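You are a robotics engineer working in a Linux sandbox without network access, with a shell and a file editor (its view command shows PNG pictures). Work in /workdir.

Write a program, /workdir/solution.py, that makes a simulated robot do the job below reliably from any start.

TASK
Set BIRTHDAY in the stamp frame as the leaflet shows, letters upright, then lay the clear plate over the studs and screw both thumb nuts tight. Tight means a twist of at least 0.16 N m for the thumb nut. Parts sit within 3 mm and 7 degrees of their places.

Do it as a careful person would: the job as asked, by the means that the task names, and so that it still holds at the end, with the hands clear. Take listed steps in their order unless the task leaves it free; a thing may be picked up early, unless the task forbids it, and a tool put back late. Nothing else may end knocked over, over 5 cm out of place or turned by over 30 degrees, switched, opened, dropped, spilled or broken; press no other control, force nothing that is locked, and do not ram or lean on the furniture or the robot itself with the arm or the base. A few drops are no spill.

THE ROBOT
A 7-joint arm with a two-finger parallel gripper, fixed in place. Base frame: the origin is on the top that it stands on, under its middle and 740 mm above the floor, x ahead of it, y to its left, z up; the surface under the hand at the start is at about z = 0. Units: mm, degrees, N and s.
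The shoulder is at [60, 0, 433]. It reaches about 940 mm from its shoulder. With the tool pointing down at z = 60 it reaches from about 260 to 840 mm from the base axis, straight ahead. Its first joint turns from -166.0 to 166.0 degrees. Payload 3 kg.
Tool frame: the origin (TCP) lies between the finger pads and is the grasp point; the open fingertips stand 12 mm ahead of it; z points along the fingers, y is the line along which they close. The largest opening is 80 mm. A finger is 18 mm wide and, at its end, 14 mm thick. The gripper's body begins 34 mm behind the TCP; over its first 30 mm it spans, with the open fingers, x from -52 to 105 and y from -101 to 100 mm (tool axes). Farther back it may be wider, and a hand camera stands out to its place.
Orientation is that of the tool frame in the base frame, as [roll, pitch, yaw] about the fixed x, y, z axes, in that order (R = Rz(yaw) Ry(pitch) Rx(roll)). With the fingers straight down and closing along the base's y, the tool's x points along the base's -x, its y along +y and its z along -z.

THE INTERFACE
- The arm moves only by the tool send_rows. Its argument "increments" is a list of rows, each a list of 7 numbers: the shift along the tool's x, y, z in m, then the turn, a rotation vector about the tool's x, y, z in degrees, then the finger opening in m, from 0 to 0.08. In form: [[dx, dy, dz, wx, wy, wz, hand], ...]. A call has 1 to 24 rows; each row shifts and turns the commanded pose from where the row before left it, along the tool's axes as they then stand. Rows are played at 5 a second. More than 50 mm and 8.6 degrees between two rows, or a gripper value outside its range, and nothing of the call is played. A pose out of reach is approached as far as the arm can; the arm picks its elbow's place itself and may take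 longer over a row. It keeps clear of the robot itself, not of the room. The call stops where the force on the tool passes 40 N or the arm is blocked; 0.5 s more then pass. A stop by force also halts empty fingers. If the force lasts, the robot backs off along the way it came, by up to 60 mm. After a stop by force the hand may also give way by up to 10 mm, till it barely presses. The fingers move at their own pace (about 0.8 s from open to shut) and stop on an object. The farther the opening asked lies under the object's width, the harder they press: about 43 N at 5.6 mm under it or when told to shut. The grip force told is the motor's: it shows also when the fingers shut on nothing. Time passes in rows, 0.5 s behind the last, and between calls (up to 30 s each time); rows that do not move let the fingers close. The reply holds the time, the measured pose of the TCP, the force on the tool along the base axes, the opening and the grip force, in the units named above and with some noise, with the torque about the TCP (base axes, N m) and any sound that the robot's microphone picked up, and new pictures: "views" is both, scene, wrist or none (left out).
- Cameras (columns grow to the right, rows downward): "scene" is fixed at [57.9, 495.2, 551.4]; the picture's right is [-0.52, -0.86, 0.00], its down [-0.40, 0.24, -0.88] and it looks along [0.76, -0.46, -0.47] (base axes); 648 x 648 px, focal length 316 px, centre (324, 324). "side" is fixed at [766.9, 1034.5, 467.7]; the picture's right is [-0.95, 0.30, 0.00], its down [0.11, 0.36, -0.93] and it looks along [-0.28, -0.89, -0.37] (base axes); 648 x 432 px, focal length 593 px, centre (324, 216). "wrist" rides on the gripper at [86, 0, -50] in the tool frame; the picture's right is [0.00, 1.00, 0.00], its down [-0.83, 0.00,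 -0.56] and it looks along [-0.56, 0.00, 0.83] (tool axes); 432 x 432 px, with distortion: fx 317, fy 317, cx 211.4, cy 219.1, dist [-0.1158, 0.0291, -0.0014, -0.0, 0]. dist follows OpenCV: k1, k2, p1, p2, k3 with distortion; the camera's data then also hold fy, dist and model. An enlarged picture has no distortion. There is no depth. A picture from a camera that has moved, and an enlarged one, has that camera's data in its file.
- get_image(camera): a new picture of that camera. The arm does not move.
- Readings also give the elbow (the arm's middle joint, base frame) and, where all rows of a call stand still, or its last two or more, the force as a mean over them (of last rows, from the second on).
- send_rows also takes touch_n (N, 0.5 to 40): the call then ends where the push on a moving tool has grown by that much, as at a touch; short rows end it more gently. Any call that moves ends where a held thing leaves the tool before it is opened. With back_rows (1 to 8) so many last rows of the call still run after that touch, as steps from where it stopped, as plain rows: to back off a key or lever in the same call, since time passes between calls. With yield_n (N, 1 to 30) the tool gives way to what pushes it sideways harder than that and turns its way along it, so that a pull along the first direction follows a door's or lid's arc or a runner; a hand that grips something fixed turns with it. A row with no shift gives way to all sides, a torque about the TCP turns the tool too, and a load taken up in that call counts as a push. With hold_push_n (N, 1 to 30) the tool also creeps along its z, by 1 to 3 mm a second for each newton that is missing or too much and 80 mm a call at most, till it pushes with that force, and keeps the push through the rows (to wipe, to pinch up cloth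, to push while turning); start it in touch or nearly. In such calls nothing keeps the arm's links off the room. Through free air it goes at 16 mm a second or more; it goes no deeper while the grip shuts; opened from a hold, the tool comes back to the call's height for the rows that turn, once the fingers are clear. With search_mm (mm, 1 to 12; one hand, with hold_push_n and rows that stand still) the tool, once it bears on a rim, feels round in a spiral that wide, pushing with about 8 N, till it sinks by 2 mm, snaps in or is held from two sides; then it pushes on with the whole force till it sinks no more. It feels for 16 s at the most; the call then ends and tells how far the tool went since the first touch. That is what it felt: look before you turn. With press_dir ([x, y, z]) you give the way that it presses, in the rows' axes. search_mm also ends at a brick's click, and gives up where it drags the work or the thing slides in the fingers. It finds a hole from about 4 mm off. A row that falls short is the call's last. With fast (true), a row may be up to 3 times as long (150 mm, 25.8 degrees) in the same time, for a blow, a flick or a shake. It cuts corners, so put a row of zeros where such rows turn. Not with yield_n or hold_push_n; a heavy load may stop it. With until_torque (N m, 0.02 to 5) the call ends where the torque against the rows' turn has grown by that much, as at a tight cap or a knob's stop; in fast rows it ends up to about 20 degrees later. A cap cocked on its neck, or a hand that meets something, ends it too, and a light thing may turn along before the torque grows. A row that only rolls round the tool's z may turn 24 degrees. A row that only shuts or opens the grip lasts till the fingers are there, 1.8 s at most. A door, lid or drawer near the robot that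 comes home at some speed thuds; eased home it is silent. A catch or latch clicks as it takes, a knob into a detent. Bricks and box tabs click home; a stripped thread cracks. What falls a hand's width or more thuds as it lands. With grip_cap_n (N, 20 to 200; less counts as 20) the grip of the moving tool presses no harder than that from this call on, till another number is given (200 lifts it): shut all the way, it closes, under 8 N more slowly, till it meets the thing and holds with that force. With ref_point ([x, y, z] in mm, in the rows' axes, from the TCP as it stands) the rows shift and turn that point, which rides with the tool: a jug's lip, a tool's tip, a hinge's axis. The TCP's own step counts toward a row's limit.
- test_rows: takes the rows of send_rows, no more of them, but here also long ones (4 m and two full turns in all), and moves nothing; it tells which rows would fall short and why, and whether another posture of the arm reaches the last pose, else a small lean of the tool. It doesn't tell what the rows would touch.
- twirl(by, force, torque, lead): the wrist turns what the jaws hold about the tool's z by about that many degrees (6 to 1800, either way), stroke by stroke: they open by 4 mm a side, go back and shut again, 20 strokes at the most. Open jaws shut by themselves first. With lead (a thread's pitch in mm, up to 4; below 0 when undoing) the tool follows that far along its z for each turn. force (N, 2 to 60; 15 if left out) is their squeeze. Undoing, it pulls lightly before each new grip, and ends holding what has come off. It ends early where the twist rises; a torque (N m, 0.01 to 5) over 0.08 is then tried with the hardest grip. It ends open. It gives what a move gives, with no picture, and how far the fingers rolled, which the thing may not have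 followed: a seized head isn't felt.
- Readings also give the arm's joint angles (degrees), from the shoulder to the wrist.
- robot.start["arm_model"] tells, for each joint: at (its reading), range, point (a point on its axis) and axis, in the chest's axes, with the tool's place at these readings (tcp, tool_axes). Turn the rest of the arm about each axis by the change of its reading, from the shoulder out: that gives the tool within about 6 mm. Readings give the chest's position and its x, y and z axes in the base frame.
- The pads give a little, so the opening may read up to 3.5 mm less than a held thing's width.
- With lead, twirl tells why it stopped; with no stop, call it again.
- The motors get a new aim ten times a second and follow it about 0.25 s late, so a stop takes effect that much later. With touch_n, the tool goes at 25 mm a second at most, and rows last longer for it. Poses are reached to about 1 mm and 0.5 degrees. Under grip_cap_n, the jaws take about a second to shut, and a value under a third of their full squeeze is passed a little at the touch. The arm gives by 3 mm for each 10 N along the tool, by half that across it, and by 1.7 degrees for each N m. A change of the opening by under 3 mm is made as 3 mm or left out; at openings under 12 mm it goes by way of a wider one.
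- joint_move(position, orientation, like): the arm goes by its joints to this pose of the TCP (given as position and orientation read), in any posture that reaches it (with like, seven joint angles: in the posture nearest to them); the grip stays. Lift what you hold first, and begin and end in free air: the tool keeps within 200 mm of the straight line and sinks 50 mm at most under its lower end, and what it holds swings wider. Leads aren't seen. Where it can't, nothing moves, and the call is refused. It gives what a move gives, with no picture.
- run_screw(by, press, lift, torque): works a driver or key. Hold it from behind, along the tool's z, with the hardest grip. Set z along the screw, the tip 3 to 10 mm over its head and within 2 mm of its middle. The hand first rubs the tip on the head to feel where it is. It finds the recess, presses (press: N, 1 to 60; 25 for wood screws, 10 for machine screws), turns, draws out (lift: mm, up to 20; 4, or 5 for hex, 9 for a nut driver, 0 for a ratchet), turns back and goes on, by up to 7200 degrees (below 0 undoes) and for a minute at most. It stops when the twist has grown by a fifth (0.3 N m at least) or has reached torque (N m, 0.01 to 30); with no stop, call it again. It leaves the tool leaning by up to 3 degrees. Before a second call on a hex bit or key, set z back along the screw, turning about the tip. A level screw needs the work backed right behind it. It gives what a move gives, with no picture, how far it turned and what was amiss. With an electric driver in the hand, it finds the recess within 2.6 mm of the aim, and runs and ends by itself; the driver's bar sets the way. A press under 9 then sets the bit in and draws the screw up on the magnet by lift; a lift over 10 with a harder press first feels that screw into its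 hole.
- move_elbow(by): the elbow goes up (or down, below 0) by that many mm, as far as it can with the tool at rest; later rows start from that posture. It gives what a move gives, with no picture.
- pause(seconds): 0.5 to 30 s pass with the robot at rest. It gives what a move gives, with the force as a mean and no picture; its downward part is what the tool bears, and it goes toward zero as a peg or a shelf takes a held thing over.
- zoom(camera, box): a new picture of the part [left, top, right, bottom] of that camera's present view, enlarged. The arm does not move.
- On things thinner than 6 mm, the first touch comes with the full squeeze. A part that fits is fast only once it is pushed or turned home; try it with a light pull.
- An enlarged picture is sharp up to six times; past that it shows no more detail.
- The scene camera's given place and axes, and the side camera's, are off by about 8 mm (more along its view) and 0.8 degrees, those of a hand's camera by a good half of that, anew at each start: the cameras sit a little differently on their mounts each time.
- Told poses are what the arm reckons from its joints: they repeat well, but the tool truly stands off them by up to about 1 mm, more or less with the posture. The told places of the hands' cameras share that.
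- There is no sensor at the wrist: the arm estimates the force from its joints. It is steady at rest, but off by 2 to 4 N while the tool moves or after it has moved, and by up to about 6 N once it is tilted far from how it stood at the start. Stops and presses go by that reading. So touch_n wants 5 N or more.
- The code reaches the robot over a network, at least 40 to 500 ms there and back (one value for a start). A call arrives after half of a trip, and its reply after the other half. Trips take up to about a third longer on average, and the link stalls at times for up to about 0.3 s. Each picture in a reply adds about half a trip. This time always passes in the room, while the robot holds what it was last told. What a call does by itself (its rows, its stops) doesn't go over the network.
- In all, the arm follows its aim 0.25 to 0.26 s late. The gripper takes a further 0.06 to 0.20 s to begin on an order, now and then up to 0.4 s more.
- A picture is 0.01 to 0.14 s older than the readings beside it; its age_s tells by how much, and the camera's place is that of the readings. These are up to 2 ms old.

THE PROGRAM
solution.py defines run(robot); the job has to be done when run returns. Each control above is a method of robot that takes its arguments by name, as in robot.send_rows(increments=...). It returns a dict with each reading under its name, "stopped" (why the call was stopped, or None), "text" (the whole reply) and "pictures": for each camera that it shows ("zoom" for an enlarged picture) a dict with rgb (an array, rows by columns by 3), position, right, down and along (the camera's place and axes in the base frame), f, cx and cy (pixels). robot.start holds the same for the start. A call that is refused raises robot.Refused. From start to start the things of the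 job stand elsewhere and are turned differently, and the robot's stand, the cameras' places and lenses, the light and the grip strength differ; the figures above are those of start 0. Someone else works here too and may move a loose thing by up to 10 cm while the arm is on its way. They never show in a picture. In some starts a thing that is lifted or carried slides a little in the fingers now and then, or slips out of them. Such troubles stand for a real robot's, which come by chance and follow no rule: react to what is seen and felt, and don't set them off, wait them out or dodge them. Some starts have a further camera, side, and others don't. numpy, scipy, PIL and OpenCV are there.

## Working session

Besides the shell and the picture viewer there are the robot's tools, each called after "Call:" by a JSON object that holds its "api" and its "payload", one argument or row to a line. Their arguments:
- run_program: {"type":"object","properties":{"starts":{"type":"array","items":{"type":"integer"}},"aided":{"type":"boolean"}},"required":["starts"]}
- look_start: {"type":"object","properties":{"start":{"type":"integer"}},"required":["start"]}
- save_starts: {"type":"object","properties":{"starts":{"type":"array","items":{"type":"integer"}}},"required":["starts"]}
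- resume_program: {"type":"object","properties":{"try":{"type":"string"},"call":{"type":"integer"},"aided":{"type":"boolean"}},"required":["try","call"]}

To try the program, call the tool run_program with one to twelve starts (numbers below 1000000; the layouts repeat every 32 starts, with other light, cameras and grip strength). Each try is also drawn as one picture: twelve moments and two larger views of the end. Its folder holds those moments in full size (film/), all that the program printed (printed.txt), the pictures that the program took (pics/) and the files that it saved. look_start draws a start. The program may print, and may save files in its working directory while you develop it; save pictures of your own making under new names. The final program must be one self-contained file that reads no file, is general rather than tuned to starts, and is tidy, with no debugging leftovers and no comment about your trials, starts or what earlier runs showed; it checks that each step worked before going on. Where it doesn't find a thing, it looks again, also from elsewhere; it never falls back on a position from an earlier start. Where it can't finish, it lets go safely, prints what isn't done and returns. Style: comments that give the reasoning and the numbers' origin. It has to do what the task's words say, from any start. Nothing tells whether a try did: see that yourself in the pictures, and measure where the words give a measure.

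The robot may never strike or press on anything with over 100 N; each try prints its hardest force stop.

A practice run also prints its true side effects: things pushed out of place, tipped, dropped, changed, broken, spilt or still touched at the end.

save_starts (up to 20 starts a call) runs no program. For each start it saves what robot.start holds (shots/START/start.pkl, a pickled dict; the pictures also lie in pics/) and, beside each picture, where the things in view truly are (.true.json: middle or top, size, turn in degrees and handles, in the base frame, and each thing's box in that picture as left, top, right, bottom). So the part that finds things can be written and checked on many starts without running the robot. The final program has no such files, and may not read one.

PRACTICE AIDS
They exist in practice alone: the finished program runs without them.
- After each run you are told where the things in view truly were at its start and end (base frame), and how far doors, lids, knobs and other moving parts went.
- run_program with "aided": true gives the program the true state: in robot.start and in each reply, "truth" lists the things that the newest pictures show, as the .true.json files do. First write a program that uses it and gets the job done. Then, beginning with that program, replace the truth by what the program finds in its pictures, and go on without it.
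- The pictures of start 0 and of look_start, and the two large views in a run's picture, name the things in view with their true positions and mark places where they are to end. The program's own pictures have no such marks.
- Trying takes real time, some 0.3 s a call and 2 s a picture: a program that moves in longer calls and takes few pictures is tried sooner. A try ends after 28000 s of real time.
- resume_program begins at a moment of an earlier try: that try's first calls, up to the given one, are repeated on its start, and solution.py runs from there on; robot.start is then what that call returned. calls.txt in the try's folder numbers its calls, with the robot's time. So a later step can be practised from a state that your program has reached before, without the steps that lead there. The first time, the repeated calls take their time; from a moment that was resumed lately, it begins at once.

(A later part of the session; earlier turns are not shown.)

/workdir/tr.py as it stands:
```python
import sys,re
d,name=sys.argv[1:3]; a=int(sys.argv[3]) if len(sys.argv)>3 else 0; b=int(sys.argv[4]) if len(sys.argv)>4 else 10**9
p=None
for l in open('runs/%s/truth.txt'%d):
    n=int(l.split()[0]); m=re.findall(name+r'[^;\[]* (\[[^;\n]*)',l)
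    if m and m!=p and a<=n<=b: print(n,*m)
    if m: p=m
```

```bash
cd /workdir; grep -n "CHECKPOINT" runs/057_start76/log.txt | tail -3; n=$(grep -n "CHECKPOINT.*lay the plate" runs/057_start76/log.txt | cut -d: -f1); tail -n +$n runs/057_start76/log.txt | cut -c1-250 | head -130; python tr.py 057_start76 clear | tail -12
```

```text
102:CHECKPOINT 83 set the word
472:CHECKPOINT 357 lay the plate
CHECKPOINT 357 lay the plate
MOVE plate final cost 1.8 width 30  tool in part [25.52  0.    2.98] lean 4 5 start 0.1 end 0.2 place 0.0 cpu 51
   . 358 send_ 9  t585.5 p[78.5, -556.4, 172.7] o[-180.0, -5.0, 134.9] F[1.3, -2.6, 0.9] Mz-0.05 g42.2/0.0 q[-94, 27, 6, 122, -11, 34, -33]  
   . 359 pause 0 {'seconds': 0.5} t586.7 p[78.5, -556.1, 172.7] o[-180.0, -4.9, 134.8] F[1.3, -2.6, 0.8] Mz-0.05 g42.2/0.0 q[-94, 27, 6, 122, -11, 34, -33]  
   . 360 zoom
   plate as known [-0.2   0.28  0.  ] met 0.98
   seen off [-0.2   0.28  0.  ] [ 0.    0.   -0.03]
   . 361 send_ 14  t590.6 p[78.4, -556.6, 49.3] o[-180.0, -4.9, 134.8] F[-0.6, -1.7, 0.0] Mz-0.01 g42.2/0.1 q[-91, 44, 2, 116, -13, 23, -31]  
   . 362 send_ 7 {'touch_n': 8} t592.6 p[78.2, -556.4, 27.8] o[-180.0, -4.9, 134.8] F[-1.2, -0.9, 1.1] Mz-0.07 g42.2/0.1 q[-90, 48, 2, 114, -13, 21, -31]  
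   . 363 send_ 1 {'grip_cap_n': 30.0} t594.6 p[78.1, -556.4, 27.7] o[-180.0, -4.9, 135.0] F[-0.6, -1.4, 1.2] Mz-0.03 g29.4/24.4 q[-90, 48, 2, 114, -13, 21, -31]  
   gripped plate off [-0.52 -0.09  0.68] [-0.01  0.1   0.09] gap 29.4
   . 364 send_ 1  t595.5 p[78.7, -556.4, 42.1] o[180.0, -4.9, 134.9] F[-0.4, -3.1, -2.2] Mz-0.18 g29.4/24.2 q[-90, 46, 2, 115, -13, 22, -31]  
   . 365 send_ 11  t598.5 p[29.4, -319.7, 80.0] o[-179.6, -4.7, 135.2] F[0.2, -1.0, 0.2] Mz-0.14 g29.4/24.9 q[-85, 26, -12, 160, -23, -4, -28]  
   . 366 pause 0 {'seconds': 0.5} t599.6 p[29.4, -319.7, 80.0] o[-179.6, -4.7, 135.2] F[0.2, -1.2, 0.2] Mz-0.14 g29.4/24.6 q[-85, 26, -12, 160, -23, -4, -28]  
   . 367 zoom
   held plate across -13.01 y 0.11 ray 9.69 pivot 0.2 met 1.00 SLID
   . 368 send_ 3  t601.3 p[18.3, -309.0, 78.3] o[168.2, -4.7, 135.9] F[0.8, -2.6, -2.4] Mz-0.08 g29.4/23.8 q[-117, 25, 12, 157, -20, 10, -40]  
   . 369 pause 0 {'seconds': 0.5} t602.5 p[18.3, -309.1, 78.1] o[168.2, -4.7, 136.0] F[0.9, -2.7, -2.4] Mz-0.09 g29.4/24.5 q[-117, 25, 11, 157, -20, 10, -40]  
   . 370 zoom
   held plate across 0.89 y -0.04 ray 0.24 pivot -0.0 met 1.00 
   . 371 zoom
   frame at 0 [0.26 0.39 0.  ] -0.03 met 0.88
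   . 372 send_ 3  t604.4 p[17.7, -309.5, 65.3] o[168.2, -4.8, 136.0] F[0.6, -3.1, 0.5] Mz-0.06 g29.4/23.7 q[-115, 28, 9, 156, -21, 8, -40]  
   . 373 send_ 2  t605.4 p[17.7, -309.4, 65.8] o[167.7, -4.4, 136.0] F[0.6, -3.1, 0.3] Mz-0.09 g29.4/24.0 q[-116, 28, 10, 156, -21, 9, -41]  
   . 374 send_ 2  t606.5 p[17.7, -309.4, 65.8] o[167.7, -4.4, 136.0] F[0.4, -3.3, 0.4] Mz-0.06 g29.4/24.1 q[-116, 28, 10, 156, -21, 9, -41]  
   . 375 send_ 2  t607.7 p[18.6, -309.7, 65.6] o[168.2, -4.6, 136.0] F[-0.1, -2.3, 0.5] Mz-0.06 g29.4/24.1 q[-115, 28, 9, 156, -21, 8, -40]  
   . 376 send_ 9 {'touch_n': 7} t608.9 p[18.3, -309.7, 65.4] o[168.2, -4.7, 136.0] F[-0.2, -2.0, 1.1] Mz-0.01 g29.4/24.7 q[-115, 28, 9, 156, -21, 8, -40] stopped in row 3: the force on the tool changed by as much as was asked; the commanded pose now 
   feel (0, 0) before [ 0.43 -0.19  0.05] after [ 0.13 -0.19] depth -2.9 [-0.2, -2.0, 1.1]
   . 377 send_ 1  t609.8 p[18.3, -309.8, 65.5] o[168.2, -4.6, 136.0] F[-0.3, -1.9, 0.9] Mz-0.01 g29.4/23.8 q[-115, 28, 9, 156, -21, 8, -40]  
   . 378 send_ 2  t610.9 p[18.4, -308.4, 65.5] o[167.7, -4.6, 136.1] F[1.1, -1.8, 0.1] Mz-0.09 g29.4/24.2 q[-116, 28, 10, 156, -21, 9, -40]  
   . 379 send_ 2  t612.0 p[16.8, -308.5, 65.7] o[167.7, -4.5, 136.1] F[1.6, -2.8, 0.4] Mz-0.1 g29.4/24.1 q[-116, 28, 10, 156, -21, 9, -41]  
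   . 380 send_ 2  t613.0 p[16.8, -308.5, 65.7] o[167.7, -4.5, 136.1] F[1.7, -2.7, 0.4] Mz-0.11 g29.4/24.4 q[-116, 28, 10, 156, -21, 9, -41]  
   . 381 send_ 2  t614.1 p[16.8, -308.5, 65.7] o[167.7, -4.5, 136.1] F[1.7, -2.7, 0.4] Mz-0.11 g29.4/24.2 q[-116, 28, 10, 156, -21, 9, -41]  
   . 382 send_ 9 {'touch_n': 7} t616.3 p[16.7, -307.8, 57.9] o[168.3, -4.4, 136.1] F[1.2, -2.2, -1.0] Mz-0.07 g29.4/24.5 q[-114, 30, 8, 156, -22, 7, -40] stopped in row 8: the force on the tool changed by as much as was asked; the commanded pose now 
   feel (0.8, 0) before [-0.22 -0.11  0.15] after [-0.32  0.59] depth 4.6 [1.2, -2.2, -1.0]
   . 383 send_ 1  t617.2 p[16.7, -307.0, 65.4] o[168.3, -4.4, 136.0] F[0.8, -1.5, -3.4] Mz-0.14 g29.4/24.4 q[-115, 28, 9, 156, -21, 8, -40]  
   . 384 send_ 2  t618.3 p[18.9, -308.8, 65.3] o[167.7, -4.4, 135.4] F[-4.7, 4.0, -0.4] Mz-0.12 g29.4/24.1 q[-116, 28, 10, 156, -20, 9, -40]  
   . 385 send_ 2  t619.3 p[18.8, -310.3, 65.7] o[167.8, -4.8, 136.1] F[-5.2, 3.7, 0.7] Mz-0.15 g29.4/23.6 q[-115, 28, 10, 156, -21, 9, -40]  
   . 386 send_ 2  t620.4 p[19.0, -310.0, 65.2] o[167.7, -4.7, 135.9] F[-7.4, 5.2, 0.9] Mz-0.13 g29.4/24.5 q[-116, 28, 10, 156, -20, 9, -40]  
   . 387 send_ 2  t621.5 p[19.0, -309.9, 65.3] o[167.7, -4.7, 135.9] F[-7.1, 5.3, 0.8] Mz-0.12 g29.4/24.0 q[-116, 28, 10, 156, -20, 9, -40]  
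   . 388 send_ 9 {'touch_n': 7} t623.2 p[18.1, -308.5, 62.6] o[167.6, -4.4, 135.8] F[-2.0, 0.1, 0.5] Mz-0.07 g29.4/24.2 q[-116, 29, 10, 156, -21, 8, -41] stopped in row 5: the force on the tool changed by as much as was asked; the commanded pose now 
   feel (-0.8, 0) before [-0.32  0.72 -0.25] after [-1.22  2.12] depth -0.1 [-2.0, 0.1, 0.5]
   . 389 send_ 1  t624.1 p[18.5, -308.5, 65.5] o[167.5, -4.6, 136.0] F[-2.3, -0.4, -1.8] Mz0.0 g29.4/24.5 q[-116, 28, 10, 156, -20, 9, -41]  
   . 390 send_ 2  t625.1 p[17.4, -309.8, 65.9] o[167.8, -4.8, 136.1] F[-2.0, 3.1, -0.1] Mz-0.05 g29.4/24.2 q[-116, 28, 10, 156, -21, 9, -40]  
   . 391 send_ 2  t626.2 p[17.1, -310.0, 65.6] o[167.7, -4.7, 136.1] F[-4.2, 2.3, 0.3] Mz-0.05 g29.4/25.1 q[-116, 28, 10, 156, -21, 9, -41]  
   . 392 send_ 2  t627.3 p[17.0, -310.2, 64.9] o[168.1, -4.3, 136.1] F[-3.6, 1.4, -0.6] Mz0.03 g29.4/24.6 q[-116, 28, 10, 156, -21, 8, -41]  
   . 393 send_ 2  t628.4 p[17.1, -310.4, 65.5] o[167.8, -4.7, 136.1] F[-3.7, 1.5, -1.2] Mz-0.11 g29.4/23.8 q[-116, 28, 10, 156, -21, 9, -41]  
   . 394 send_ 9 {'touch_n': 7} t630.4 p[15.8, -310.9, 60.7] o[167.8, -4.2, 135.9] F[-4.4, 1.4, -0.1] Mz-0.11 g29.4/24.9 q[-116, 29, 9, 155, -21, 8, -41] stopped in row 7: the force on the tool changed by as much as was asked; the commanded pose now 
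   feel (0, 0.7) before [-0.09  0.11 -0.05] after [-1.39 -0.39] depth 1.8 [-4.4, 1.4, -0.1]
   . 395 send_ 1  t631.3 p[17.3, -311.0, 64.8] o[167.7, -4.6, 135.9] F[-4.3, 2.1, -3.6] Mz-0.1 g29.4/24.0 q[-116, 28, 10, 156, -20, 9, -41]  
   . 396 send_ 2  t632.4 p[19.1, -309.3, 65.3] o[167.6, -4.8, 135.7] F[-8.4, 3.0, -0.8] Mz-0.35 g29.4/24.7 q[-116, 28, 10, 156, -20, 9, -40]  
   . 397 send_ 2  t633.4 p[19.4, -308.8, 65.5] o[168.2, -4.8, 136.0] F[-5.5, 1.1, -2.0] Mz-0.24 g29.4/24.1 q[-115, 28, 9, 156, -21, 8, -40]  
   . 398 send_ 2  t634.5 p[19.7, -308.7, 65.7] o[168.1, -4.8, 136.1] F[-5.4, 1.4, -1.7] Mz-0.22 g29.4/24.3 q[-115, 28, 9, 156, -21, 8, -40]  
   . 399 send_ 2  t635.6 p[19.6, -308.2, 65.1] o[167.6, -4.4, 136.0] F[-4.6, 1.0, -1.7] Mz-0.1 g29.4/24.4 q[-116, 28, 10, 156, -20, 9, -41]  
   . 400 send_ 9 {'touch_n': 7} t637.5 p[19.0, -307.8, 61.0] o[167.6, -4.3, 136.0] F[-3.7, -0.3, -2.5] Mz-0.08 g29.4/23.7 q[-116, 29, 10, 156, -21, 8, -41] stopped in row 6: the force on the tool changed by as much as was asked; the commanded pose no
   feel (0, -0.7) before [ 0.46  0.3  -0.45] after [-0.14  0.7 ] depth 1.5 [-3.7, -0.3, -2.5]
   . 401 send_ 1  t638.4 p[20.1, -308.0, 64.7] o[167.6, -4.5, 136.0] F[-4.5, 1.0, -3.8] Mz-0.17 g29.4/24.5 q[-116, 28, 10, 156, -20, 9, -41]  
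   . 402 send_ 2  t639.5 p[17.5, -309.4, 66.0] o[168.0, -4.5, 136.0] F[-0.6, -1.6, -3.1] Mz-0.19 g29.4/24.2 q[-115, 28, 10, 156, -21, 8, -41]  
   . 403 send_ 2  t640.5 p[16.0, -308.0, 65.6] o[168.0, -4.5, 136.1] F[-0.2, -2.4, -2.9] Mz-0.15 g29.4/24.0 q[-116, 28, 9, 156, -21, 8, -41]  
   . 404 send_ 2  t641.6 p[16.5, -307.0, 65.5] o[167.5, -4.5, 136.1] F[-0.6, -2.2, -2.9] Mz-0.15 g29.4/23.6 q[-116, 28, 10, 156, -20, 9, -41]  
   . 405 send_ 2  t642.7 p[15.4, -307.9, 65.5] o[168.0, -4.5, 136.1] F[0.2, -1.9, -1.6] Mz-0.13 g29.4/24.9 q[-116, 28, 9, 156, -21, 8, -41]  
   . 406 send_ 9 {'touch_n': 7} t644.9 p[15.6, -307.8, 57.4] o[168.1, -4.8, 136.0] F[0.4, -2.6, -1.2] Mz-0.05 g29.4/24.1 q[-114, 30, 8, 155, -21, 7, -40] stopped in row 8: the force on the tool changed by as much as was asked; the commanded pose now 
   feel (1.5, 0) before [-0.61 -0.48 -0.05] after [-0.41 -0.38] depth 5.1 [0.4, -2.6, -1.2]
   . 407 send_ 1  t645.8 p[16.2, -307.2, 65.5] o[168.1, -4.8, 136.0] F[1.1, 0.0, -2.3] Mz-0.19 g29.4/23.7 q[-115, 28, 9, 156, -21, 8, -40]  
   . 408 send_ 2  t646.9 p[19.7, -309.5, 65.7] o[167.5, -4.5, 135.9] F[-6.6, 4.0, -2.5] Mz-0.2 g29.4/24.6 q[-116, 28, 10, 156, -20, 9, -41]  
   . 409 send_ 2  t648.0 p[19.5, -309.7, 65.5] o[167.8, -4.6, 136.0] F[-7.1, 7.1, -0.6] Mz-0.15 g29.4/24.6 q[-115, 28, 10, 156, -20, 9, -41]  
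   . 410 send_ 2  t649.0 p[19.7, -309.9, 65.6] o[167.7, -4.9, 135.9] F[-11.2, 10.9, 1.1] Mz-0.14 g29.4/24.5 q[-115, 28, 10, 156, -20, 9, -40]  
   . 411 send_ 2  t650.1 p[19.0, -310.3, 65.2] o[167.7, -4.8, 136.0] F[-12.2, 14.3, 1.0] Mz-0.01 g29.4/24.2 q[-115, 28, 10, 156, -20, 9, -41]  
   . 412 send_ 9 {'touch_n': 7} t651.9 p[18.1, -309.0, 61.9] o[167.7, -4.3, 135.8] F[-2.7, -1.4, -1.2] Mz-0.23 g29.4/24.1 q[-116, 29, 10, 156, -20, 8, -41] stopped in row 6: the force on the tool changed by as much as was asked; the commanded pose no
   feel (-1.5, 0) before [-1.32  1.29 -0.35] after [-2.22  2.59] depth 0.6 [-2.7, -1.4, -1.2]
   . 413 send_ 1  t652.8 p[18.5, -309.2, 65.5] o[167.7, -4.4, 135.9] F[-1.6, -1.3, -2.3] Mz-0.14 g29.4/24.6 q[-116, 28, 10, 156, -20, 9, -41]  
   . 414 send_ 2  t653.9 p[16.3, -309.7, 65.5] o[167.7, -4.3, 135.9] F[-0.3, -2.0, -1.4] Mz-0.14 g29.4/24.6 q[-116, 28, 10, 156, -20, 9, -41]  
   . 415 send_ 2  t655.0 p[16.0, -309.6, 65.7] o[168.2, -4.8, 136.3] F[-0.8, -1.6, -1.3] Mz-0.11 g29.4/24.8 q[-115, 28, 9, 156, -20, 9, -41]  
   . 416 send_ 2  t656.0 p[16.1, -309.7, 65.6] o[167.7, -4.8, 135.9] F[0.4, -1.7, -0.7] Mz-0.09 g29.4/24.3 q[-116, 28, 10, 156, -20, 9, -41]  
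   . 417 send_ 2  t657.1 p[15.1, -309.3, 65.5] o[167.7, -4.2, 135.9] F[1.3, -2.0, -1.3] Mz-0.03 g29.4/24.5 q[-116, 28, 10, 156, -20, 9, -42]  
   . 418 send_ 9 {'touch_n': 7} t659.4 p[15.2, -309.5, 56.7] o[167.8, -4.5, 135.8] F[1.3, -2.4, 0.3] Mz0.03 g29.4/24.4 q[-115, 30, 8, 155, -20, 8, -41] stopped in row 8: the force on the tool changed by as much as was asked; the commanded pose now li
   feel (0.9, 0.8) before [-0.66  0.11 -0.05] after [-0.56 -0.09] depth 5.8 [1.3, -2.4, 0.3]
   . 419 send_ 1  t660.3 p[15.3, -309.0, 65.0] o[167.8, -4.5, 135.8] F[0.3, -1.1, -2.9] Mz-0.16 g29.4/24.4 q[-116, 28, 10, 156, -20, 9, -41]  
   . 420 send_ 2  t661.3 p[19.5, -308.4, 65.2] o[167.7, -4.7, 136.1] F[-6.5, 1.5, -2.2] Mz-0.19 g29.4/24.6 q[-115, 28, 10, 156, -20, 9, -41]  
   . 421 send_ 2  t662.4 p[20.5, -308.9, 65.2] o[168.2, -4.3, 135.9] F[-6.7, 1.8, -2.5] Mz-0.19 g29.4/24.2 q[-115, 28, 9, 156, -20, 8, -41]  
   . 422 send_ 2  t663.5 p[20.5, -309.3, 65.5] o[167.7, -4.5, 136.1] F[-6.7, 2.7, -2.8] Mz-0.16 g29.4/24.1 q[-115, 28, 10, 156, -20, 9, -41]  
   . 423 send_ 2  t664.6 p[20.6, -309.2, 65.4] o[167.7, -4.6, 136.2] F[-6.6, 2.7, -3.0] Mz-0.16 g29.4/24.1 q[-115, 28, 10, 156, -20, 9, -41]  
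   . 424 send_ 9 {'touch_n': 7} t666.2 p[20.1, -308.7, 63.7] o[167.7, -4.5, 136.2] F[-4.7, 2.3, -0.9] Mz-0.16 g29.4/24.6 q[-115, 28, 10, 156, -20, 8, -41] stopped in row 5: the force on the tool changed by as much as was asked; the commanded pose now
   feel (-0.9, -0.8) before [ 0.03  0.41 -0.15] after [-0.47  0.91] depth -1.2 [-4.7, 2.3, -0.9]
   . 425 send_ 1  t667.1 p[20.2, -308.9, 64.4] o[167.5, -5.0, 136.2] F[-6.1, 3.7, -1.3] Mz-0.15 g29.4/23.6 q[-115, 28, 10, 156, -20, 9, -41]  
   . 426 send_ 2  t668.1 p[19.2, -308.6, 64.9] o[168.0, -4.7, 136.1] F[-1.9, 0.3, -1.2] Mz-0.06 g29.4/24.4 q[-114, 28, 9, 156, -20, 8, -41]  
   . 427 send_ 2  t669.2 p[18.3, -307.9, 65.9] o[168.1, -4.6, 135.6] F[0.8, -2.3, -0.6] Mz-0.1 g29.4/24.4 q[-115, 28, 9, 156, -20, 8, -41]  
   . 428 send_ 2  t670.3 p[18.3, -307.9, 65.7] o[167.6, -4.6, 136.2] F[0.2, -1.9, -0.3] Mz-0.11 g29.4/24.6 q[-116, 28, 10, 156, -20, 9, -41]  
   . 429 send_ 2  t671.4 p[17.9, -307.0, 65.6] o[168.1, -4.6, 136.1] F[-0.1, -2.0, -0.6] Mz-0.12 g29.4/24.5 q[-115, 28, 9, 156, -20, 8, -41]  
   . 430 send_ 9 {'touch_n': 7} t673.6 p[17.5, -306.6, 57.1] o[168.1, -4.9, 136.1] F[-1.6, -2.0, 1.3] Mz-0.01 g29.4/24.5 q[-113, 30, 8, 156, -20, 7, -40] stopped in row 8: the force on the tool changed by as much as was asked; the commanded pose now 
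   feel (0.9, -0.8) before [-0.08  0.1   0.05] after [-0.48  0.5 ] depth 5.4 [-1.6, -2.0, 1.3]
   . 431 send_ 1  t674.5 p[17.6, -306.7, 65.0] o[168.1, -4.4, 136.1] F[-0.7, -2.5, -1.0] Mz-0.18 g29.4/24.1 q[-115, 28, 9, 156, -20, 8, -41]  
   . 432 send_ 2  t675.5 p[17.8, -310.6, 65.3] o[167.5, -4.2, 135.9] F[-3.3, 1.9, -0.7] Mz-0.1 g29.4/24.3 q[-116, 28, 11, 156, -19, 9, -42]  
   . 433 send_ 2  t676.6 p[18.5, -311.5, 66.2] o[167.8, -4.3, 136.1] F[-3.5, 3.8, 0.5] Mz-0.01 g29.4/24.3 q[-116, 28, 10, 156, -19, 9, -42]  
   . 434 send_ 2  t677.7 p[18.3, -311.6, 66.0] o[167.8, -4.3, 136.0] F[-3.6, 3.8, 0.5] Mz-0.02 g29.4/24.0 q[-116, 28, 10, 156, -19, 9, -42]  
   . 435 send_ 2  t678.8 p[18.0, -311.9, 65.0] o[168.1, -4.8, 136.0] F[-4.2, 3.2, 0.9] Mz-0.06 g29.4/24.4 q[-114, 28, 9, 156, -20, 9, -41]  
   . 436 send_ 8 {'touch_n': 7} t680.8 p[16.7, -310.8, 59.8] o[168.1, -4.7, 136.0] F[0.5, -2.0, -0.8] Mz-0.11 g29.4/24.9 q[-114, 29, 8, 155, -20, 8, -41] stopped in row 7: the force on the tool changed by as much as was asked; the commanded pose now 
   feel (-0.9, 0.8) before [-0.35  0.01 -0.55] after [-1.65  1.11] depth 2.7 [0.5, -2.0, -0.8]
   . 437 send_ 1  t681.7 p[16.8, -310.9, 65.0] o[168.1, -4.7, 136.0] F[2.0, -2.5, -1.5] Mz-0.19 g29.4/24.2 q[-115, 28, 9, 156, -20, 8, -41]  
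TROUBLE the plate does not go in 
   . 438 send_ 3  t683.0 p[17.2, -310.9, 100.1] o[168.1, -4.7, 136.0] F[-0.8, -1.8, -2.2] Mz-0.21 g29.4/24.3 q[-120, 20, 16, 159, -16, 14, -44]  
TROUBLE the plate cannot be put down as it is held 
   . 439 send_ 1  t684.0 p[16.6, -310.2, 109.8] o[168.1, -4.7, 135.9] F[-1.6, -2.5, -2.4] Mz-0.23 g29.4/24.8 q[-122, 18, 18, 159, -14, 15, -45]  
TROUBLE the plate cannot be put down as it is held 
   . 440 send_ 1  t685.1 p[16.4, -310.6, 120.6] o[168.1, -4.7, 135.9] F[-0.1, -1.9, -2.7] Mz-0.15 g29.4/24.9 q[-124, 16, 20, 160, -12, 17, -47]  
TROUBLE the plate cannot be put down as it is held 
   . 441 send_ 1  t686.2 p[16.8, -310.3, 129.8] o[168.1, -4.7, 135.9] F[-0.7, -1.4, -3.4] Mz-0.13 g29.4/24.3 q[-125, 13, 22, 161, -9, 18, -48]  
TROUBLE the plate cannot be put down as it is held 
   . 442 send_ 1  t687.2 p[16.2, -310.9, 139.7] o[168.1, -4.7, 135.9] F[1.4, -2.4, -4.6] Mz-0.2 g29.4/24.0 q[-127, 11, 24, 161, -6, 20, -50]  
TROUBLE the plate cannot be put down as it is held 
   . 443 send_ 1  t688.3 p[16.4, -310.9, 150.3] o[168.1, -4.7, 135.9] F[0.2, -2.9, -3.4] Mz-0.16 g29.4/24.2 q[-127, 8, 26, 162, -3, 22, -53]  
TROUBLE the plate cannot be put down as it is held 
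   . 444 send_ 1  t689.5 p[16.3, -310.9, 160.0] o[168.1, -4.7, 135.9] F[0.7, -2.6, -1.9] Mz-0.19 g29.4/24.1 q[-128, 6, 28, 162, 0, 24, -55]  
TROUBLE the plate cannot be put down as it is held 
Traceback (most recent call last):
  File "solution.py", line 2851, in run
    steps[0][1](bench)
    ~~~~~~~~~~~^^^^^^^
  File "solution.py", line 2844, in <lambda>
    steps = [('set the word', set_word), ('lay the plate', lambda bench: insist(bench, lay_plate)),
                                                                         ~~~~~~^^^^^^^^^^^^^^^^^^
  File "solution.py", line 2429, in insist
    raise troubles[-1]
  File "solution.py", line 2424, in insist
    recover(bench)
    ~~~~~~~^^^^^^^
  File "solution.py", line 2415, in recover
    raise Trouble('the %s cannot be put down as it is held' % part.name)
<run_path>.Trouble: the plate cannot be put down as it is held

437 [-1.0, -293.0, 61.0] 136.0 11
438 [-1.0, -293.0, 96.0] 136.0 11
439 [-1.0, -292.0, 106.0] 136.0 11
440 [-1.0, -292.0, 116.0] 136.0 11
441 [-1.0, -292.0, 126.0] 136.0 11
442 [-1.0, -293.0, 136.0] 136.0 11
443 [-1.0, -293.0, 146.0] 136.0 11
444 [-1.0, -292.0, 156.0] 136.0 11
445 [-1.0, -292.0, 166.0] 136.0 11
446 [-1.0, -292.0, 78.0] 136.0 11
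447 [-1.0, -293.0, 53.0] 136.0 12
448 [-1.0, -292.0, 53.0] 136.0 5
```

```bash
cd /workdir && cat src/j_handle.py; grep -n "def " src/k_steps.py
```

```text
# ---------------------------------------------------------------- picking up and putting down
def holds(arm, grip):
    """The pads give, so that the opening reads up to 3.5 mm less than the width. No part of a peg or
    a nut is thinner than 9 mm."""
    return arm.gap > (9 if grip.rough else grip.width) - 4


def pick(bench, part, move):
    """Grips the part and lifts it a little."""
    arm, start, width = bench.arm, move.start, move.grasp.width
    part.failed.append(start.tool)  # till it has worked
    bench.travel(shifted(start.tool, part.hover * UP), start.opening)
    # Someone may have moved it while the arm was on its way.
    bench.put(part, bench.confirm(part))
    if part.T is None:
        raise Trouble('the %s is not where it was' % part.name)
    T = min((part.T @ flat(0, 0, 0, turn) for turn in part.turns), key=lambda T: norm(turn_between(T, start.place.T)))
    dbg('   seen off', T[:3, 3] - start.place.T[:3, 3], turn_between(start.place.T, T))
    if norm(T[:3, 3] - start.place.T[:3, 3]) > 5 or norm(turn_between(T, start.place.T)) > 8:
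        raise Trouble('the %s has moved' % part.name)
    tool = T @ move.grasp.tool
    # From 22 mm up the fingertips still clear the part.
    if not arm.trim(shifted(tool, 22 * UP), 0.4):
        raise Trouble('the hand met something over the ' + part.name)
    depth = arm.T[2, 3] - tool[2, 3]
    short = depth - arm.feel_down(depth, 8, (depth - 2, depth))
    if short > 3:
        bench.put(part, None)
        raise Trouble('the fingers met something %.0f mm short of the %s' % (short, part.name))
    arm.grip(0, grip_cap_n=part.squeeze)
    bench.put(part, None)
    if not holds(arm, move.grasp) or arm.gap > width + 2:
        raise Trouble('the fingers closed to %.1f mm on the %s' % (arm.gap, part.name))
    # Closing, the pads centre the part and square it; the rest stays as it was seen.
    nominal = inv(move.grasp.tool)
    off = inv(arm.T) @ T @ move.grasp.tool
    part.held = pose(off[:3, 3] * (1, 0, 1), rot('y', turn_between(np.eye(4), off)[1])) @ nominal
    part.grip, bench.load = move.grasp, part
    dbg('   gripped', part.name, 'off', off[:3, 3], turn_between(np.eye(4), off), 'gap', arm.gap)
    if not arm.rise(15):
        raise Trouble('the %s did not come up: %s' % (part.name, arm.stop))
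    part.failed.clear()


def has_slid(bench):
    """Looks how the part sits in the fingers now, and notes it."""
    arm, part = bench.arm, bench.load
    if not holds(arm, part.grip):
        raise Trouble('the %s has left the fingers' % part.name)
    if part is bench.frame or part.grip.rough:
        return False    # it finds its place by feel
    view = arm.zoom(apply(arm.T @ part.held, part.points), 9)
    held, met = part.fit_held(view, arm.T, part.held) if view else (part.held, 0.0)
    middle = apply(part.held, part.bodies[0].mean(0))
    shift, ray = apply(held, part.bodies[0].mean(0)) - middle, unit(middle - CAMERA)
    pivot = turn_between(np.eye(4), held @ inv(part.held))[1]
    # The picture is good to 0.3 mm across its ray and 1.5 mm along it, and to a degree or two.
    slid = met > 0.6 and (abs(np.cross(ray, shift)[1]) > 1.1 or abs(shift @ ray) > 4 or abs(pivot) > part.steady)
    dbg('   held', part.name, 'across %.2f y %.2f ray %.2f pivot %.1f met %.2f' % (np.cross(ray, shift)[1], shift[1], shift @ ray, pivot, met), 'SLID' if slid else '')
    keep('held%d' % arm.robot.n, (part.name, view and plain(view), arm.T, part.held, held, arm.gap))
    if slid:
        part.held = shifted(held, -np.clip(shift @ ray, -1.2, 1.2) * ray - (0, shift[1], 0))
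    # The pads centre the part, so what shows beside their middle is the camera's own error.
    if met > 0.75 and abs(shift[1]) < 1.8:
        arm.mount = shifted(arm.mount, -shift[1] * arm.camera[1, :3])
    return slid


def stance_as_held(bench, places):
    part = bench.load
    return Planner(bench.room, part, [part.grip._replace(tool=inv(part.held))]).stance(0, places)


def carry(bench, end, places, height):
    """Brings the held part over its place. If it slides on the way, the stance is chosen anew."""
    for _ in range(4):
        bench.travel(shifted(end.place.T @ inv(bench.load.held), height * UP))
        if not has_slid(bench):
            return end
        end = stance_as_held(bench, places)
        if end is None:
            break
    raise Trouble('the %s has slid too far in the fingers' % bench.load.name)


def let_go(bench, opening):
    arm, part = bench.arm, bench.load
    part.last = apply(arm.T @ part.held, part.middle)
    arm.grip(opening)
    bench.load = None


def put_down(bench, end):
    """Sets the held part on the table."""
    arm, part = bench.arm, bench.load
    bench.travel(shifted(end.place.T @ inv(part.held), 45 * UP))
    has_slid(bench)
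    tool = end.place.T @ inv(part.held)
    if not arm.straight(shifted(tool, 8 * UP), 12, 1):
        raise Trouble('the %s met something on its way down' % part.name)
    arm.feel_down(arm.T[2, 3] - tool[2, 3] + 0.7, 6, (0, 10))
    let_go(bench, end.opening)
    # A part that was or is upset, or may have turned, has to be looked at anew.
    bench.put(part, None if part.upset or part.grip.rough or tilt_of(end.place.T) > 1 else end.place.T)
    arm.rise(30)


def set_aside(bench, part):
    """Stands the part in a free place. Returns whether there was a way to."""
    planner = Planner(bench.room, part)
    for at in bench.free_spots(part):
        move = planner.cheapest(planner.here, sum(planner.stages(at)[0], []))
        if move:
            pick(bench, part, move)
            put_down(bench, move.end)
            return True
    return False


def drag_free(bench, planner):
    """If the plate is hemmed in on the table, slides it into the open with the shut fingertips
    pressed on its top, or first clears a nut out of that way. Returns whether it did either."""
    arm, part = bench.arm, bench.plate
    if part.last[2] > 14:
        return False
    move = planner.cheapest(planner.here, planner.here)
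    if move and move.start.cost < 2 and len(part.failed) < 2:
        return False
    poses = planner.slide(6) or planner.slide(0)
    if not poses:
        nuts = sorted((nut for nut in bench.nuts if nut.T is not None), key=lambda nut: bench.room.away(nut.last, part.name))
        return bool(nuts and planner.slide(0, [nut.name for nut in nuts])) and set_aside(bench, nuts[0])
    dbg('DRAG', part.name, poses[0][:3, 3], (poses[-1] - poses[0])[:3, 3], len(poses))
    bench.travel(shifted(poses[0], 25 * UP), 0)
    bench.put(part, None)
    part.failed.clear()
    arm.feel_down(arm.T[2, 3] - part.last[2] - 8, 6, (22, 99))
    if not arm.stop:
        raise Trouble('the fingertips did not meet the ' + part.name)
    for leg in np.array_split(poses[1:], len(poses) // 20 + 1):
        if not arm.play([at_height(T, arm.aim[2, 3]) for T in leg], hold_push_n=6, touch_n=18):
            break
        arm.aim = at_height(arm.aim, arm.T[2, 3])
    part.last += (arm.T - poses[0])[:3, 3] * (1, 1, 0)
    arm.rise(40)
    return True


def fetch(bench, part, goals):
    """Gets the part into the fingers with a grasp that suits one of the goals. Returns the stance there."""
    for attempt in range(8):
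        bench.find(part)
        planner = Planner(bench.room, part)
        if part is bench.plate and attempt < 5 and drag_free(bench, planner):
            continue
        spots = bench.free_spots(part)
        move, final = planner.plan(goals, spots)
        # The room's boxes are generous, and the fingers stop at a touch: so at last the part is
        # tried where they nearly fit.
        for by, at in itertools.product((3, 6, 9), spots[:1]):
            move = move or Planner(bench.room.shrunk(by), part).staged(goals, at)[1]
        if move is None:
            bench.put(part, None)   # it may have been seen wrongly
            raise Trouble('the %s cannot be gripped where it is' % part.name)
        dbg('MOVE', part.name, 'final' if final else 'stage', 'cost %.1f' % move.cost, 'width', move.grasp.width, 'ROUGH' * move.grasp.rough,
            'tool in part', move.grasp.tool[:3, 3], 'lean %d %d' % (tilt_of(move.start.tool), tilt_of(move.end.tool)),
            'start %.1f end %.1f place %.1f' % (move.start.cost, move.end.cost, move.end.place.cost), 'cpu %d' % _time.process_time())
        pick(bench, part, move)
        if final:
            return move.end
        put_down(bench, move.end)
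    raise Trouble('the %s did not stay as it was put down' % part.name)


def recover(bench):
    """Frees the hand after a mishap: what it still holds goes to a free place on the table."""
    arm, part = bench.arm, bench.load
    if part and not holds(arm, part.grip):
        part.last = np.array([*arm.T[:2, 3], 15.0])
        bench.load = part = None
    if not part:
        arm.grip(max(arm.opening, arm.gap + 6 * (arm.opening == 0)))
    arm.rise(max(100 - arm.T[2, 3], 10))
    if not part:
        return
    for at in bench.free_spots(part):
        upright, lying = Planner(bench.room, part).stages(at)
        end = stance_as_held(bench, sum(upright, [])) or stance_as_held(bench, sum(lying, [])) \
            or stance_as_held(bench, as_it_lies(part, arm.T @ part.held, at))
        if end:
            return put_down(bench, end)
    raise Trouble('the %s cannot be put down as it is held' % part.name)


def insist(bench, step, *arguments):
    """Tries a step again after a mishap, from what is then seen. Two searches in vain end it."""
    troubles = []
    while len(troubles) < 8 and sum(isinstance(trouble, Lost) for trouble in troubles) < 2:
        try:
            if troubles:
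                recover(bench)
            return step(bench, *arguments)
        except (Trouble, ValueError) as trouble:    # a fit to a picture that shows too little may raise the latter
            dbg('TROUBLE', trouble, '' if isinstance(trouble, Trouble) else _tb.format_exc())
            troubles.append(trouble)
    raise troubles[-1]
10:def measure_frame(bench, x, half=35.0):
28:def feel_in(bench, tool, above, enough, deep, scale=1.0):
49:def height_over(view, T, seat):
66:def looks(bench, point, distance=170):
75:def peg_height(bench, k):
87:def peg_is_seated(bench, k):
92:def peg_places(frame, k):
97:def set_peg(bench, k):
114:def lay_plate(bench):
142:def nut_places(seat, lift, spans):
146:def screwed(T, angle, room):
151:def strokes(bench, nut, seat):
160:def start_nut(bench, nut, x):
184:def nut_height(bench, seat):
194:def released(arm, opening):
204:def tighten_nut(bench, nut, seat, left):
216:    def tool(angle):
220:    def take():
225:    def turn(angles, **options):
229:    def turn_till_slip():
238:    def go_back(angle):
271:def screw_nut(bench, nut, x):
```

```bash
cd /workdir && export PYTHONPATH=/workdir:/tmp:$PYTHONPATH; python tr.py 057_start76 clear | awk '$1>=356 && $1<=374'; sed -n 1,141p src/k_steps.py; grep -n "fit_held" src/*.py
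```

```text
363 [61.0, -539.0, 21.0] 135.0 0
364 [61.0, -539.0, 36.0] 135.0 0
365 [12.0, -303.0, 73.0] 135.0 0
368 [2.0, -291.0, 71.0] 135.0 12
372 [1.0, -291.0, 59.0] 135.0 12


# ---------------------------------------------------------------- the pegs
# Places to try round the aim, nearest first, along and across the camera's way. The camera judges
# across it better.
FEELS = ((0, 0), (0.8, 0), (-0.8, 0), (0, 0.7), (0, -0.7), (1.5, 0), (-1.5, 0), (0.9, 0.8), (-0.9, -0.8),
         (0.9, -0.8), (-0.9, 0.8))


def measure_frame(bench, x, half=35.0):
    """The frame's pose as seen from here, `half` mm either way from the point x along it. It has
    0.5 mm of play in its holder, and the arm's own error changes with its posture."""
    arm, T = bench.arm, bench.frame.T
    view = arm.zoom(apply(T, [(x - half, 0, 0), (x + half, 0, 0)]), 26)
    if view is None:
        return T
    if bench.load not in (None, bench.plate):
        view.hidden |= view.outline(apply(arm.T @ bench.load.held, bench.load.points * 1.08))
    fitted, met = refit_frame(view, T, bench.filled, bench.started, LEVEL)
    shift = apply(fitted, (x, 0, 0)) - apply(T, (x, 0, 0))
    dbg('   frame at', x, shift @ T[:3, :3], '%.2f met %.2f' % (yaw_of(inv(T) @ fitted), met))
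    if met < 0.5 or norm(shift) > 3:
        return T
    # A short piece of it doesn't tell its turn.
    return fitted if half > 80 else shifted(T, shift)


def feel_in(bench, tool, above, enough, deep, scale=1.0):
    """Lowers the held part into a hole. `tool` is the hand's pose at the first possible touch; the
    part is in once it is `enough` mm lower, and may go `deep` mm lower. Returns how far it went."""
    arm = bench.arm
    along = unit(tool[:3, 0] * (1, 1, 0))
    for a, b in FEELS:
        aim = shifted(tool, above * UP + scale * (a * along + b * np.cross(UP, along)))
        if not arm.trim(aim):
            raise Trouble('the %s met something on its way: %s' % (bench.load.name, arm.stop))
        before = arm.T[:3, 3] - aim[:3, 3]  # dev
        arm.feel_down(arm.T[2, 3] - tool[2, 3] + deep, 7, (0, above + 3))
        depth = tool[2, 3] - arm.T[2, 3]
        dbg('   feel', (a, b), 'before', before, 'after', (arm.T[:3, 3] - aim[:3, 3])[:2], 'depth %.1f' % depth, arm.reply['wrist_force'])
        if not holds(arm, bench.load.grip):
            raise Trouble('the %s has left the fingers' % bench.load.name)
        if depth > enough:
            return depth
        arm.rise(above + depth)
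    raise Trouble('the %s does not go in' % bench.load.name)


def height_over(view, T, seat):
    """How far a part that is seen at T stands over its seat, or None if it isn't on the seat's axis.

    Its seen size tells that, and so does the point where the camera's ray to it passes the axis.
    Each may be 2.5 mm off; their mean is good to 2."""
    if T is None:
        return None
    ray = T[:3, 3] - view.eye
    if unit(ray)[2] < -0.96:
        return None     # within 16 degrees of the axis, the ray doesn't tell
    nearest = view.eye + ray * ((seat[:3, 3] - view.eye)[:2] @ ray[:2]) / (ray[:2] @ ray[:2])
    dbg('   height', nearest - seat[:3, 3], 'free', T[:3, 3] - seat[:3, 3])
    if norm((nearest - seat[:3, 3])[:2]) > 3 or norm(nearest - T[:3, 3]) > 8:
        return None
    return (nearest[2] + T[2, 3]) / 2 - seat[2, 3]


def looks(bench, point, distance=170):
    """Gives the caller a turn to look from where the hand is, and then from three other sides:
    glare bleaches a part from one side only."""
    yield
    for attempt in range(3):
        bench.travel(bench.viewpoint(point, distance, attempt))
        yield


def peg_height(bench, k):
    """How far the peg stands over its seat; None if it isn't upright in its socket."""
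    seat = socket(bench.frame.T, k)
    for _ in looks(bench, seat[:3, 3]):
        view = bench.arm.zoom(seat[:3, 3] + 4 * UP, 24)
        T = view and read_letter(view, WORD[k], seat[:3, 3], 14)
        height = height_over(view, T, seat)
        if height is not None and abs(wrap(yaw_of(T) - yaw_of(seat))) < 12:
            return height
    return None


def peg_is_seated(bench, k):
    height = peg_height(bench, k)
    return height is not None and height < 3.2


def peg_places(frame, k):
    """Where the fingers would meet a neighbour, the peg is let go higher and drops the last bit."""
    return [Place(lift / 8, socket(frame, k, lift)) for lift in (0, 5, 11)]


def set_peg(bench, k):
    arm, peg = bench.arm, bench.pegs[k]
    goals = peg_places(bench.frame.T, k)
    end = carry(bench, fetch(bench, peg, goals), goals, 40)
    frame = measure_frame(bench, SOCKET_X[k])
    # The tip is 33 mm under the top; the stem's shoulder comes 1.5 mm after it.
    entry = PEG_HEIGHT - PEG_TOP
    lift = apply(inv(socket(bench.frame.T, k)), end.place.T[:3, 3])[2]
    feel_in(bench, socket(frame, k, entry) @ inv(peg.held), 2.5, 6, entry - lift)
    let_go(bench, end.opening)
    arm.rise(50)
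    if not peg_is_seated(bench, k):
        raise Trouble('the %s is not seated' % peg.name)
    bench.mount(peg, socket(bench.frame.T, k))


# ---------------------------------------------------------------- the plate
def lay_plate(bench):
    arm, plate = bench.arm, bench.plate
    goals = [Place(0, bench.frame.T @ flat(0, 0, PLATE_TOP, turn)) for turn in plate.turns]
    end = carry(bench, fetch(bench, plate, goals), goals, 30)
    seat = measure_frame(bench, 0, 105) @ inv(bench.frame.T) @ end.place.T
    entry = STUD_TOP - COLLAR_TOP
    # Its holes take the studs' tips from 2 mm off. Caught on one stud, it sinks half way.
    feel_in(bench, shifted(seat, entry * UP) @ inv(plate.held), 3, entry - 2.5, entry + 1, 2)
    let_go(bench, end.opening)
    arm.rise(70)
    for _ in looks(bench, end.place.T[:3, 3], 240):
        view = arm.zoom(apply(end.place.T, plate.points), 10)
        T, met = fit_plate([view], [end.place.T], ALL, (4.0, 2.0, 1.0)) if view else (end.place.T, 0.0)
        off = apply(inv(end.place.T) @ T, [(-STUD_X, 0, 0), (STUD_X, 0, 0)]) - [(-STUD_X, 0, 0), (STUD_X, 0, 0)]
        dbg('   laid', off.ravel(), 'met %.2f' % met)
        if met > 0.5 and abs(off).max() < 3:
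            return bench.mount(plate, end.place.T)
    raise Trouble('the plate does not lie flat over both studs')


# ---------------------------------------------------------------- the nuts
TRAVEL = 6.1            # from where the stud's tip takes it; the thread's pitch is 1 mm
TIGHT = 0.16            # N m, as the task asks
# Measured twists in N m at which the pads slip on a nut: for each newton of squeeze, and how much
# more it is at 110 degrees a second. 30 N thus give 0.27 N m; the thread bears 0.36.
CLUTCH, QUICK_GAIN, NUT_SQUEEZE = 0.009, 0.03, 30


src/f_kinds.py:174:    def fit_held(self, view, tool, held):
src/f_kinds.py:274:    def fit_held(self, view, tool, held):
src/j_handle.py:55:    held, met = part.fit_held(view, arm.T, part.held) if view else (part.held, 0.0)
```

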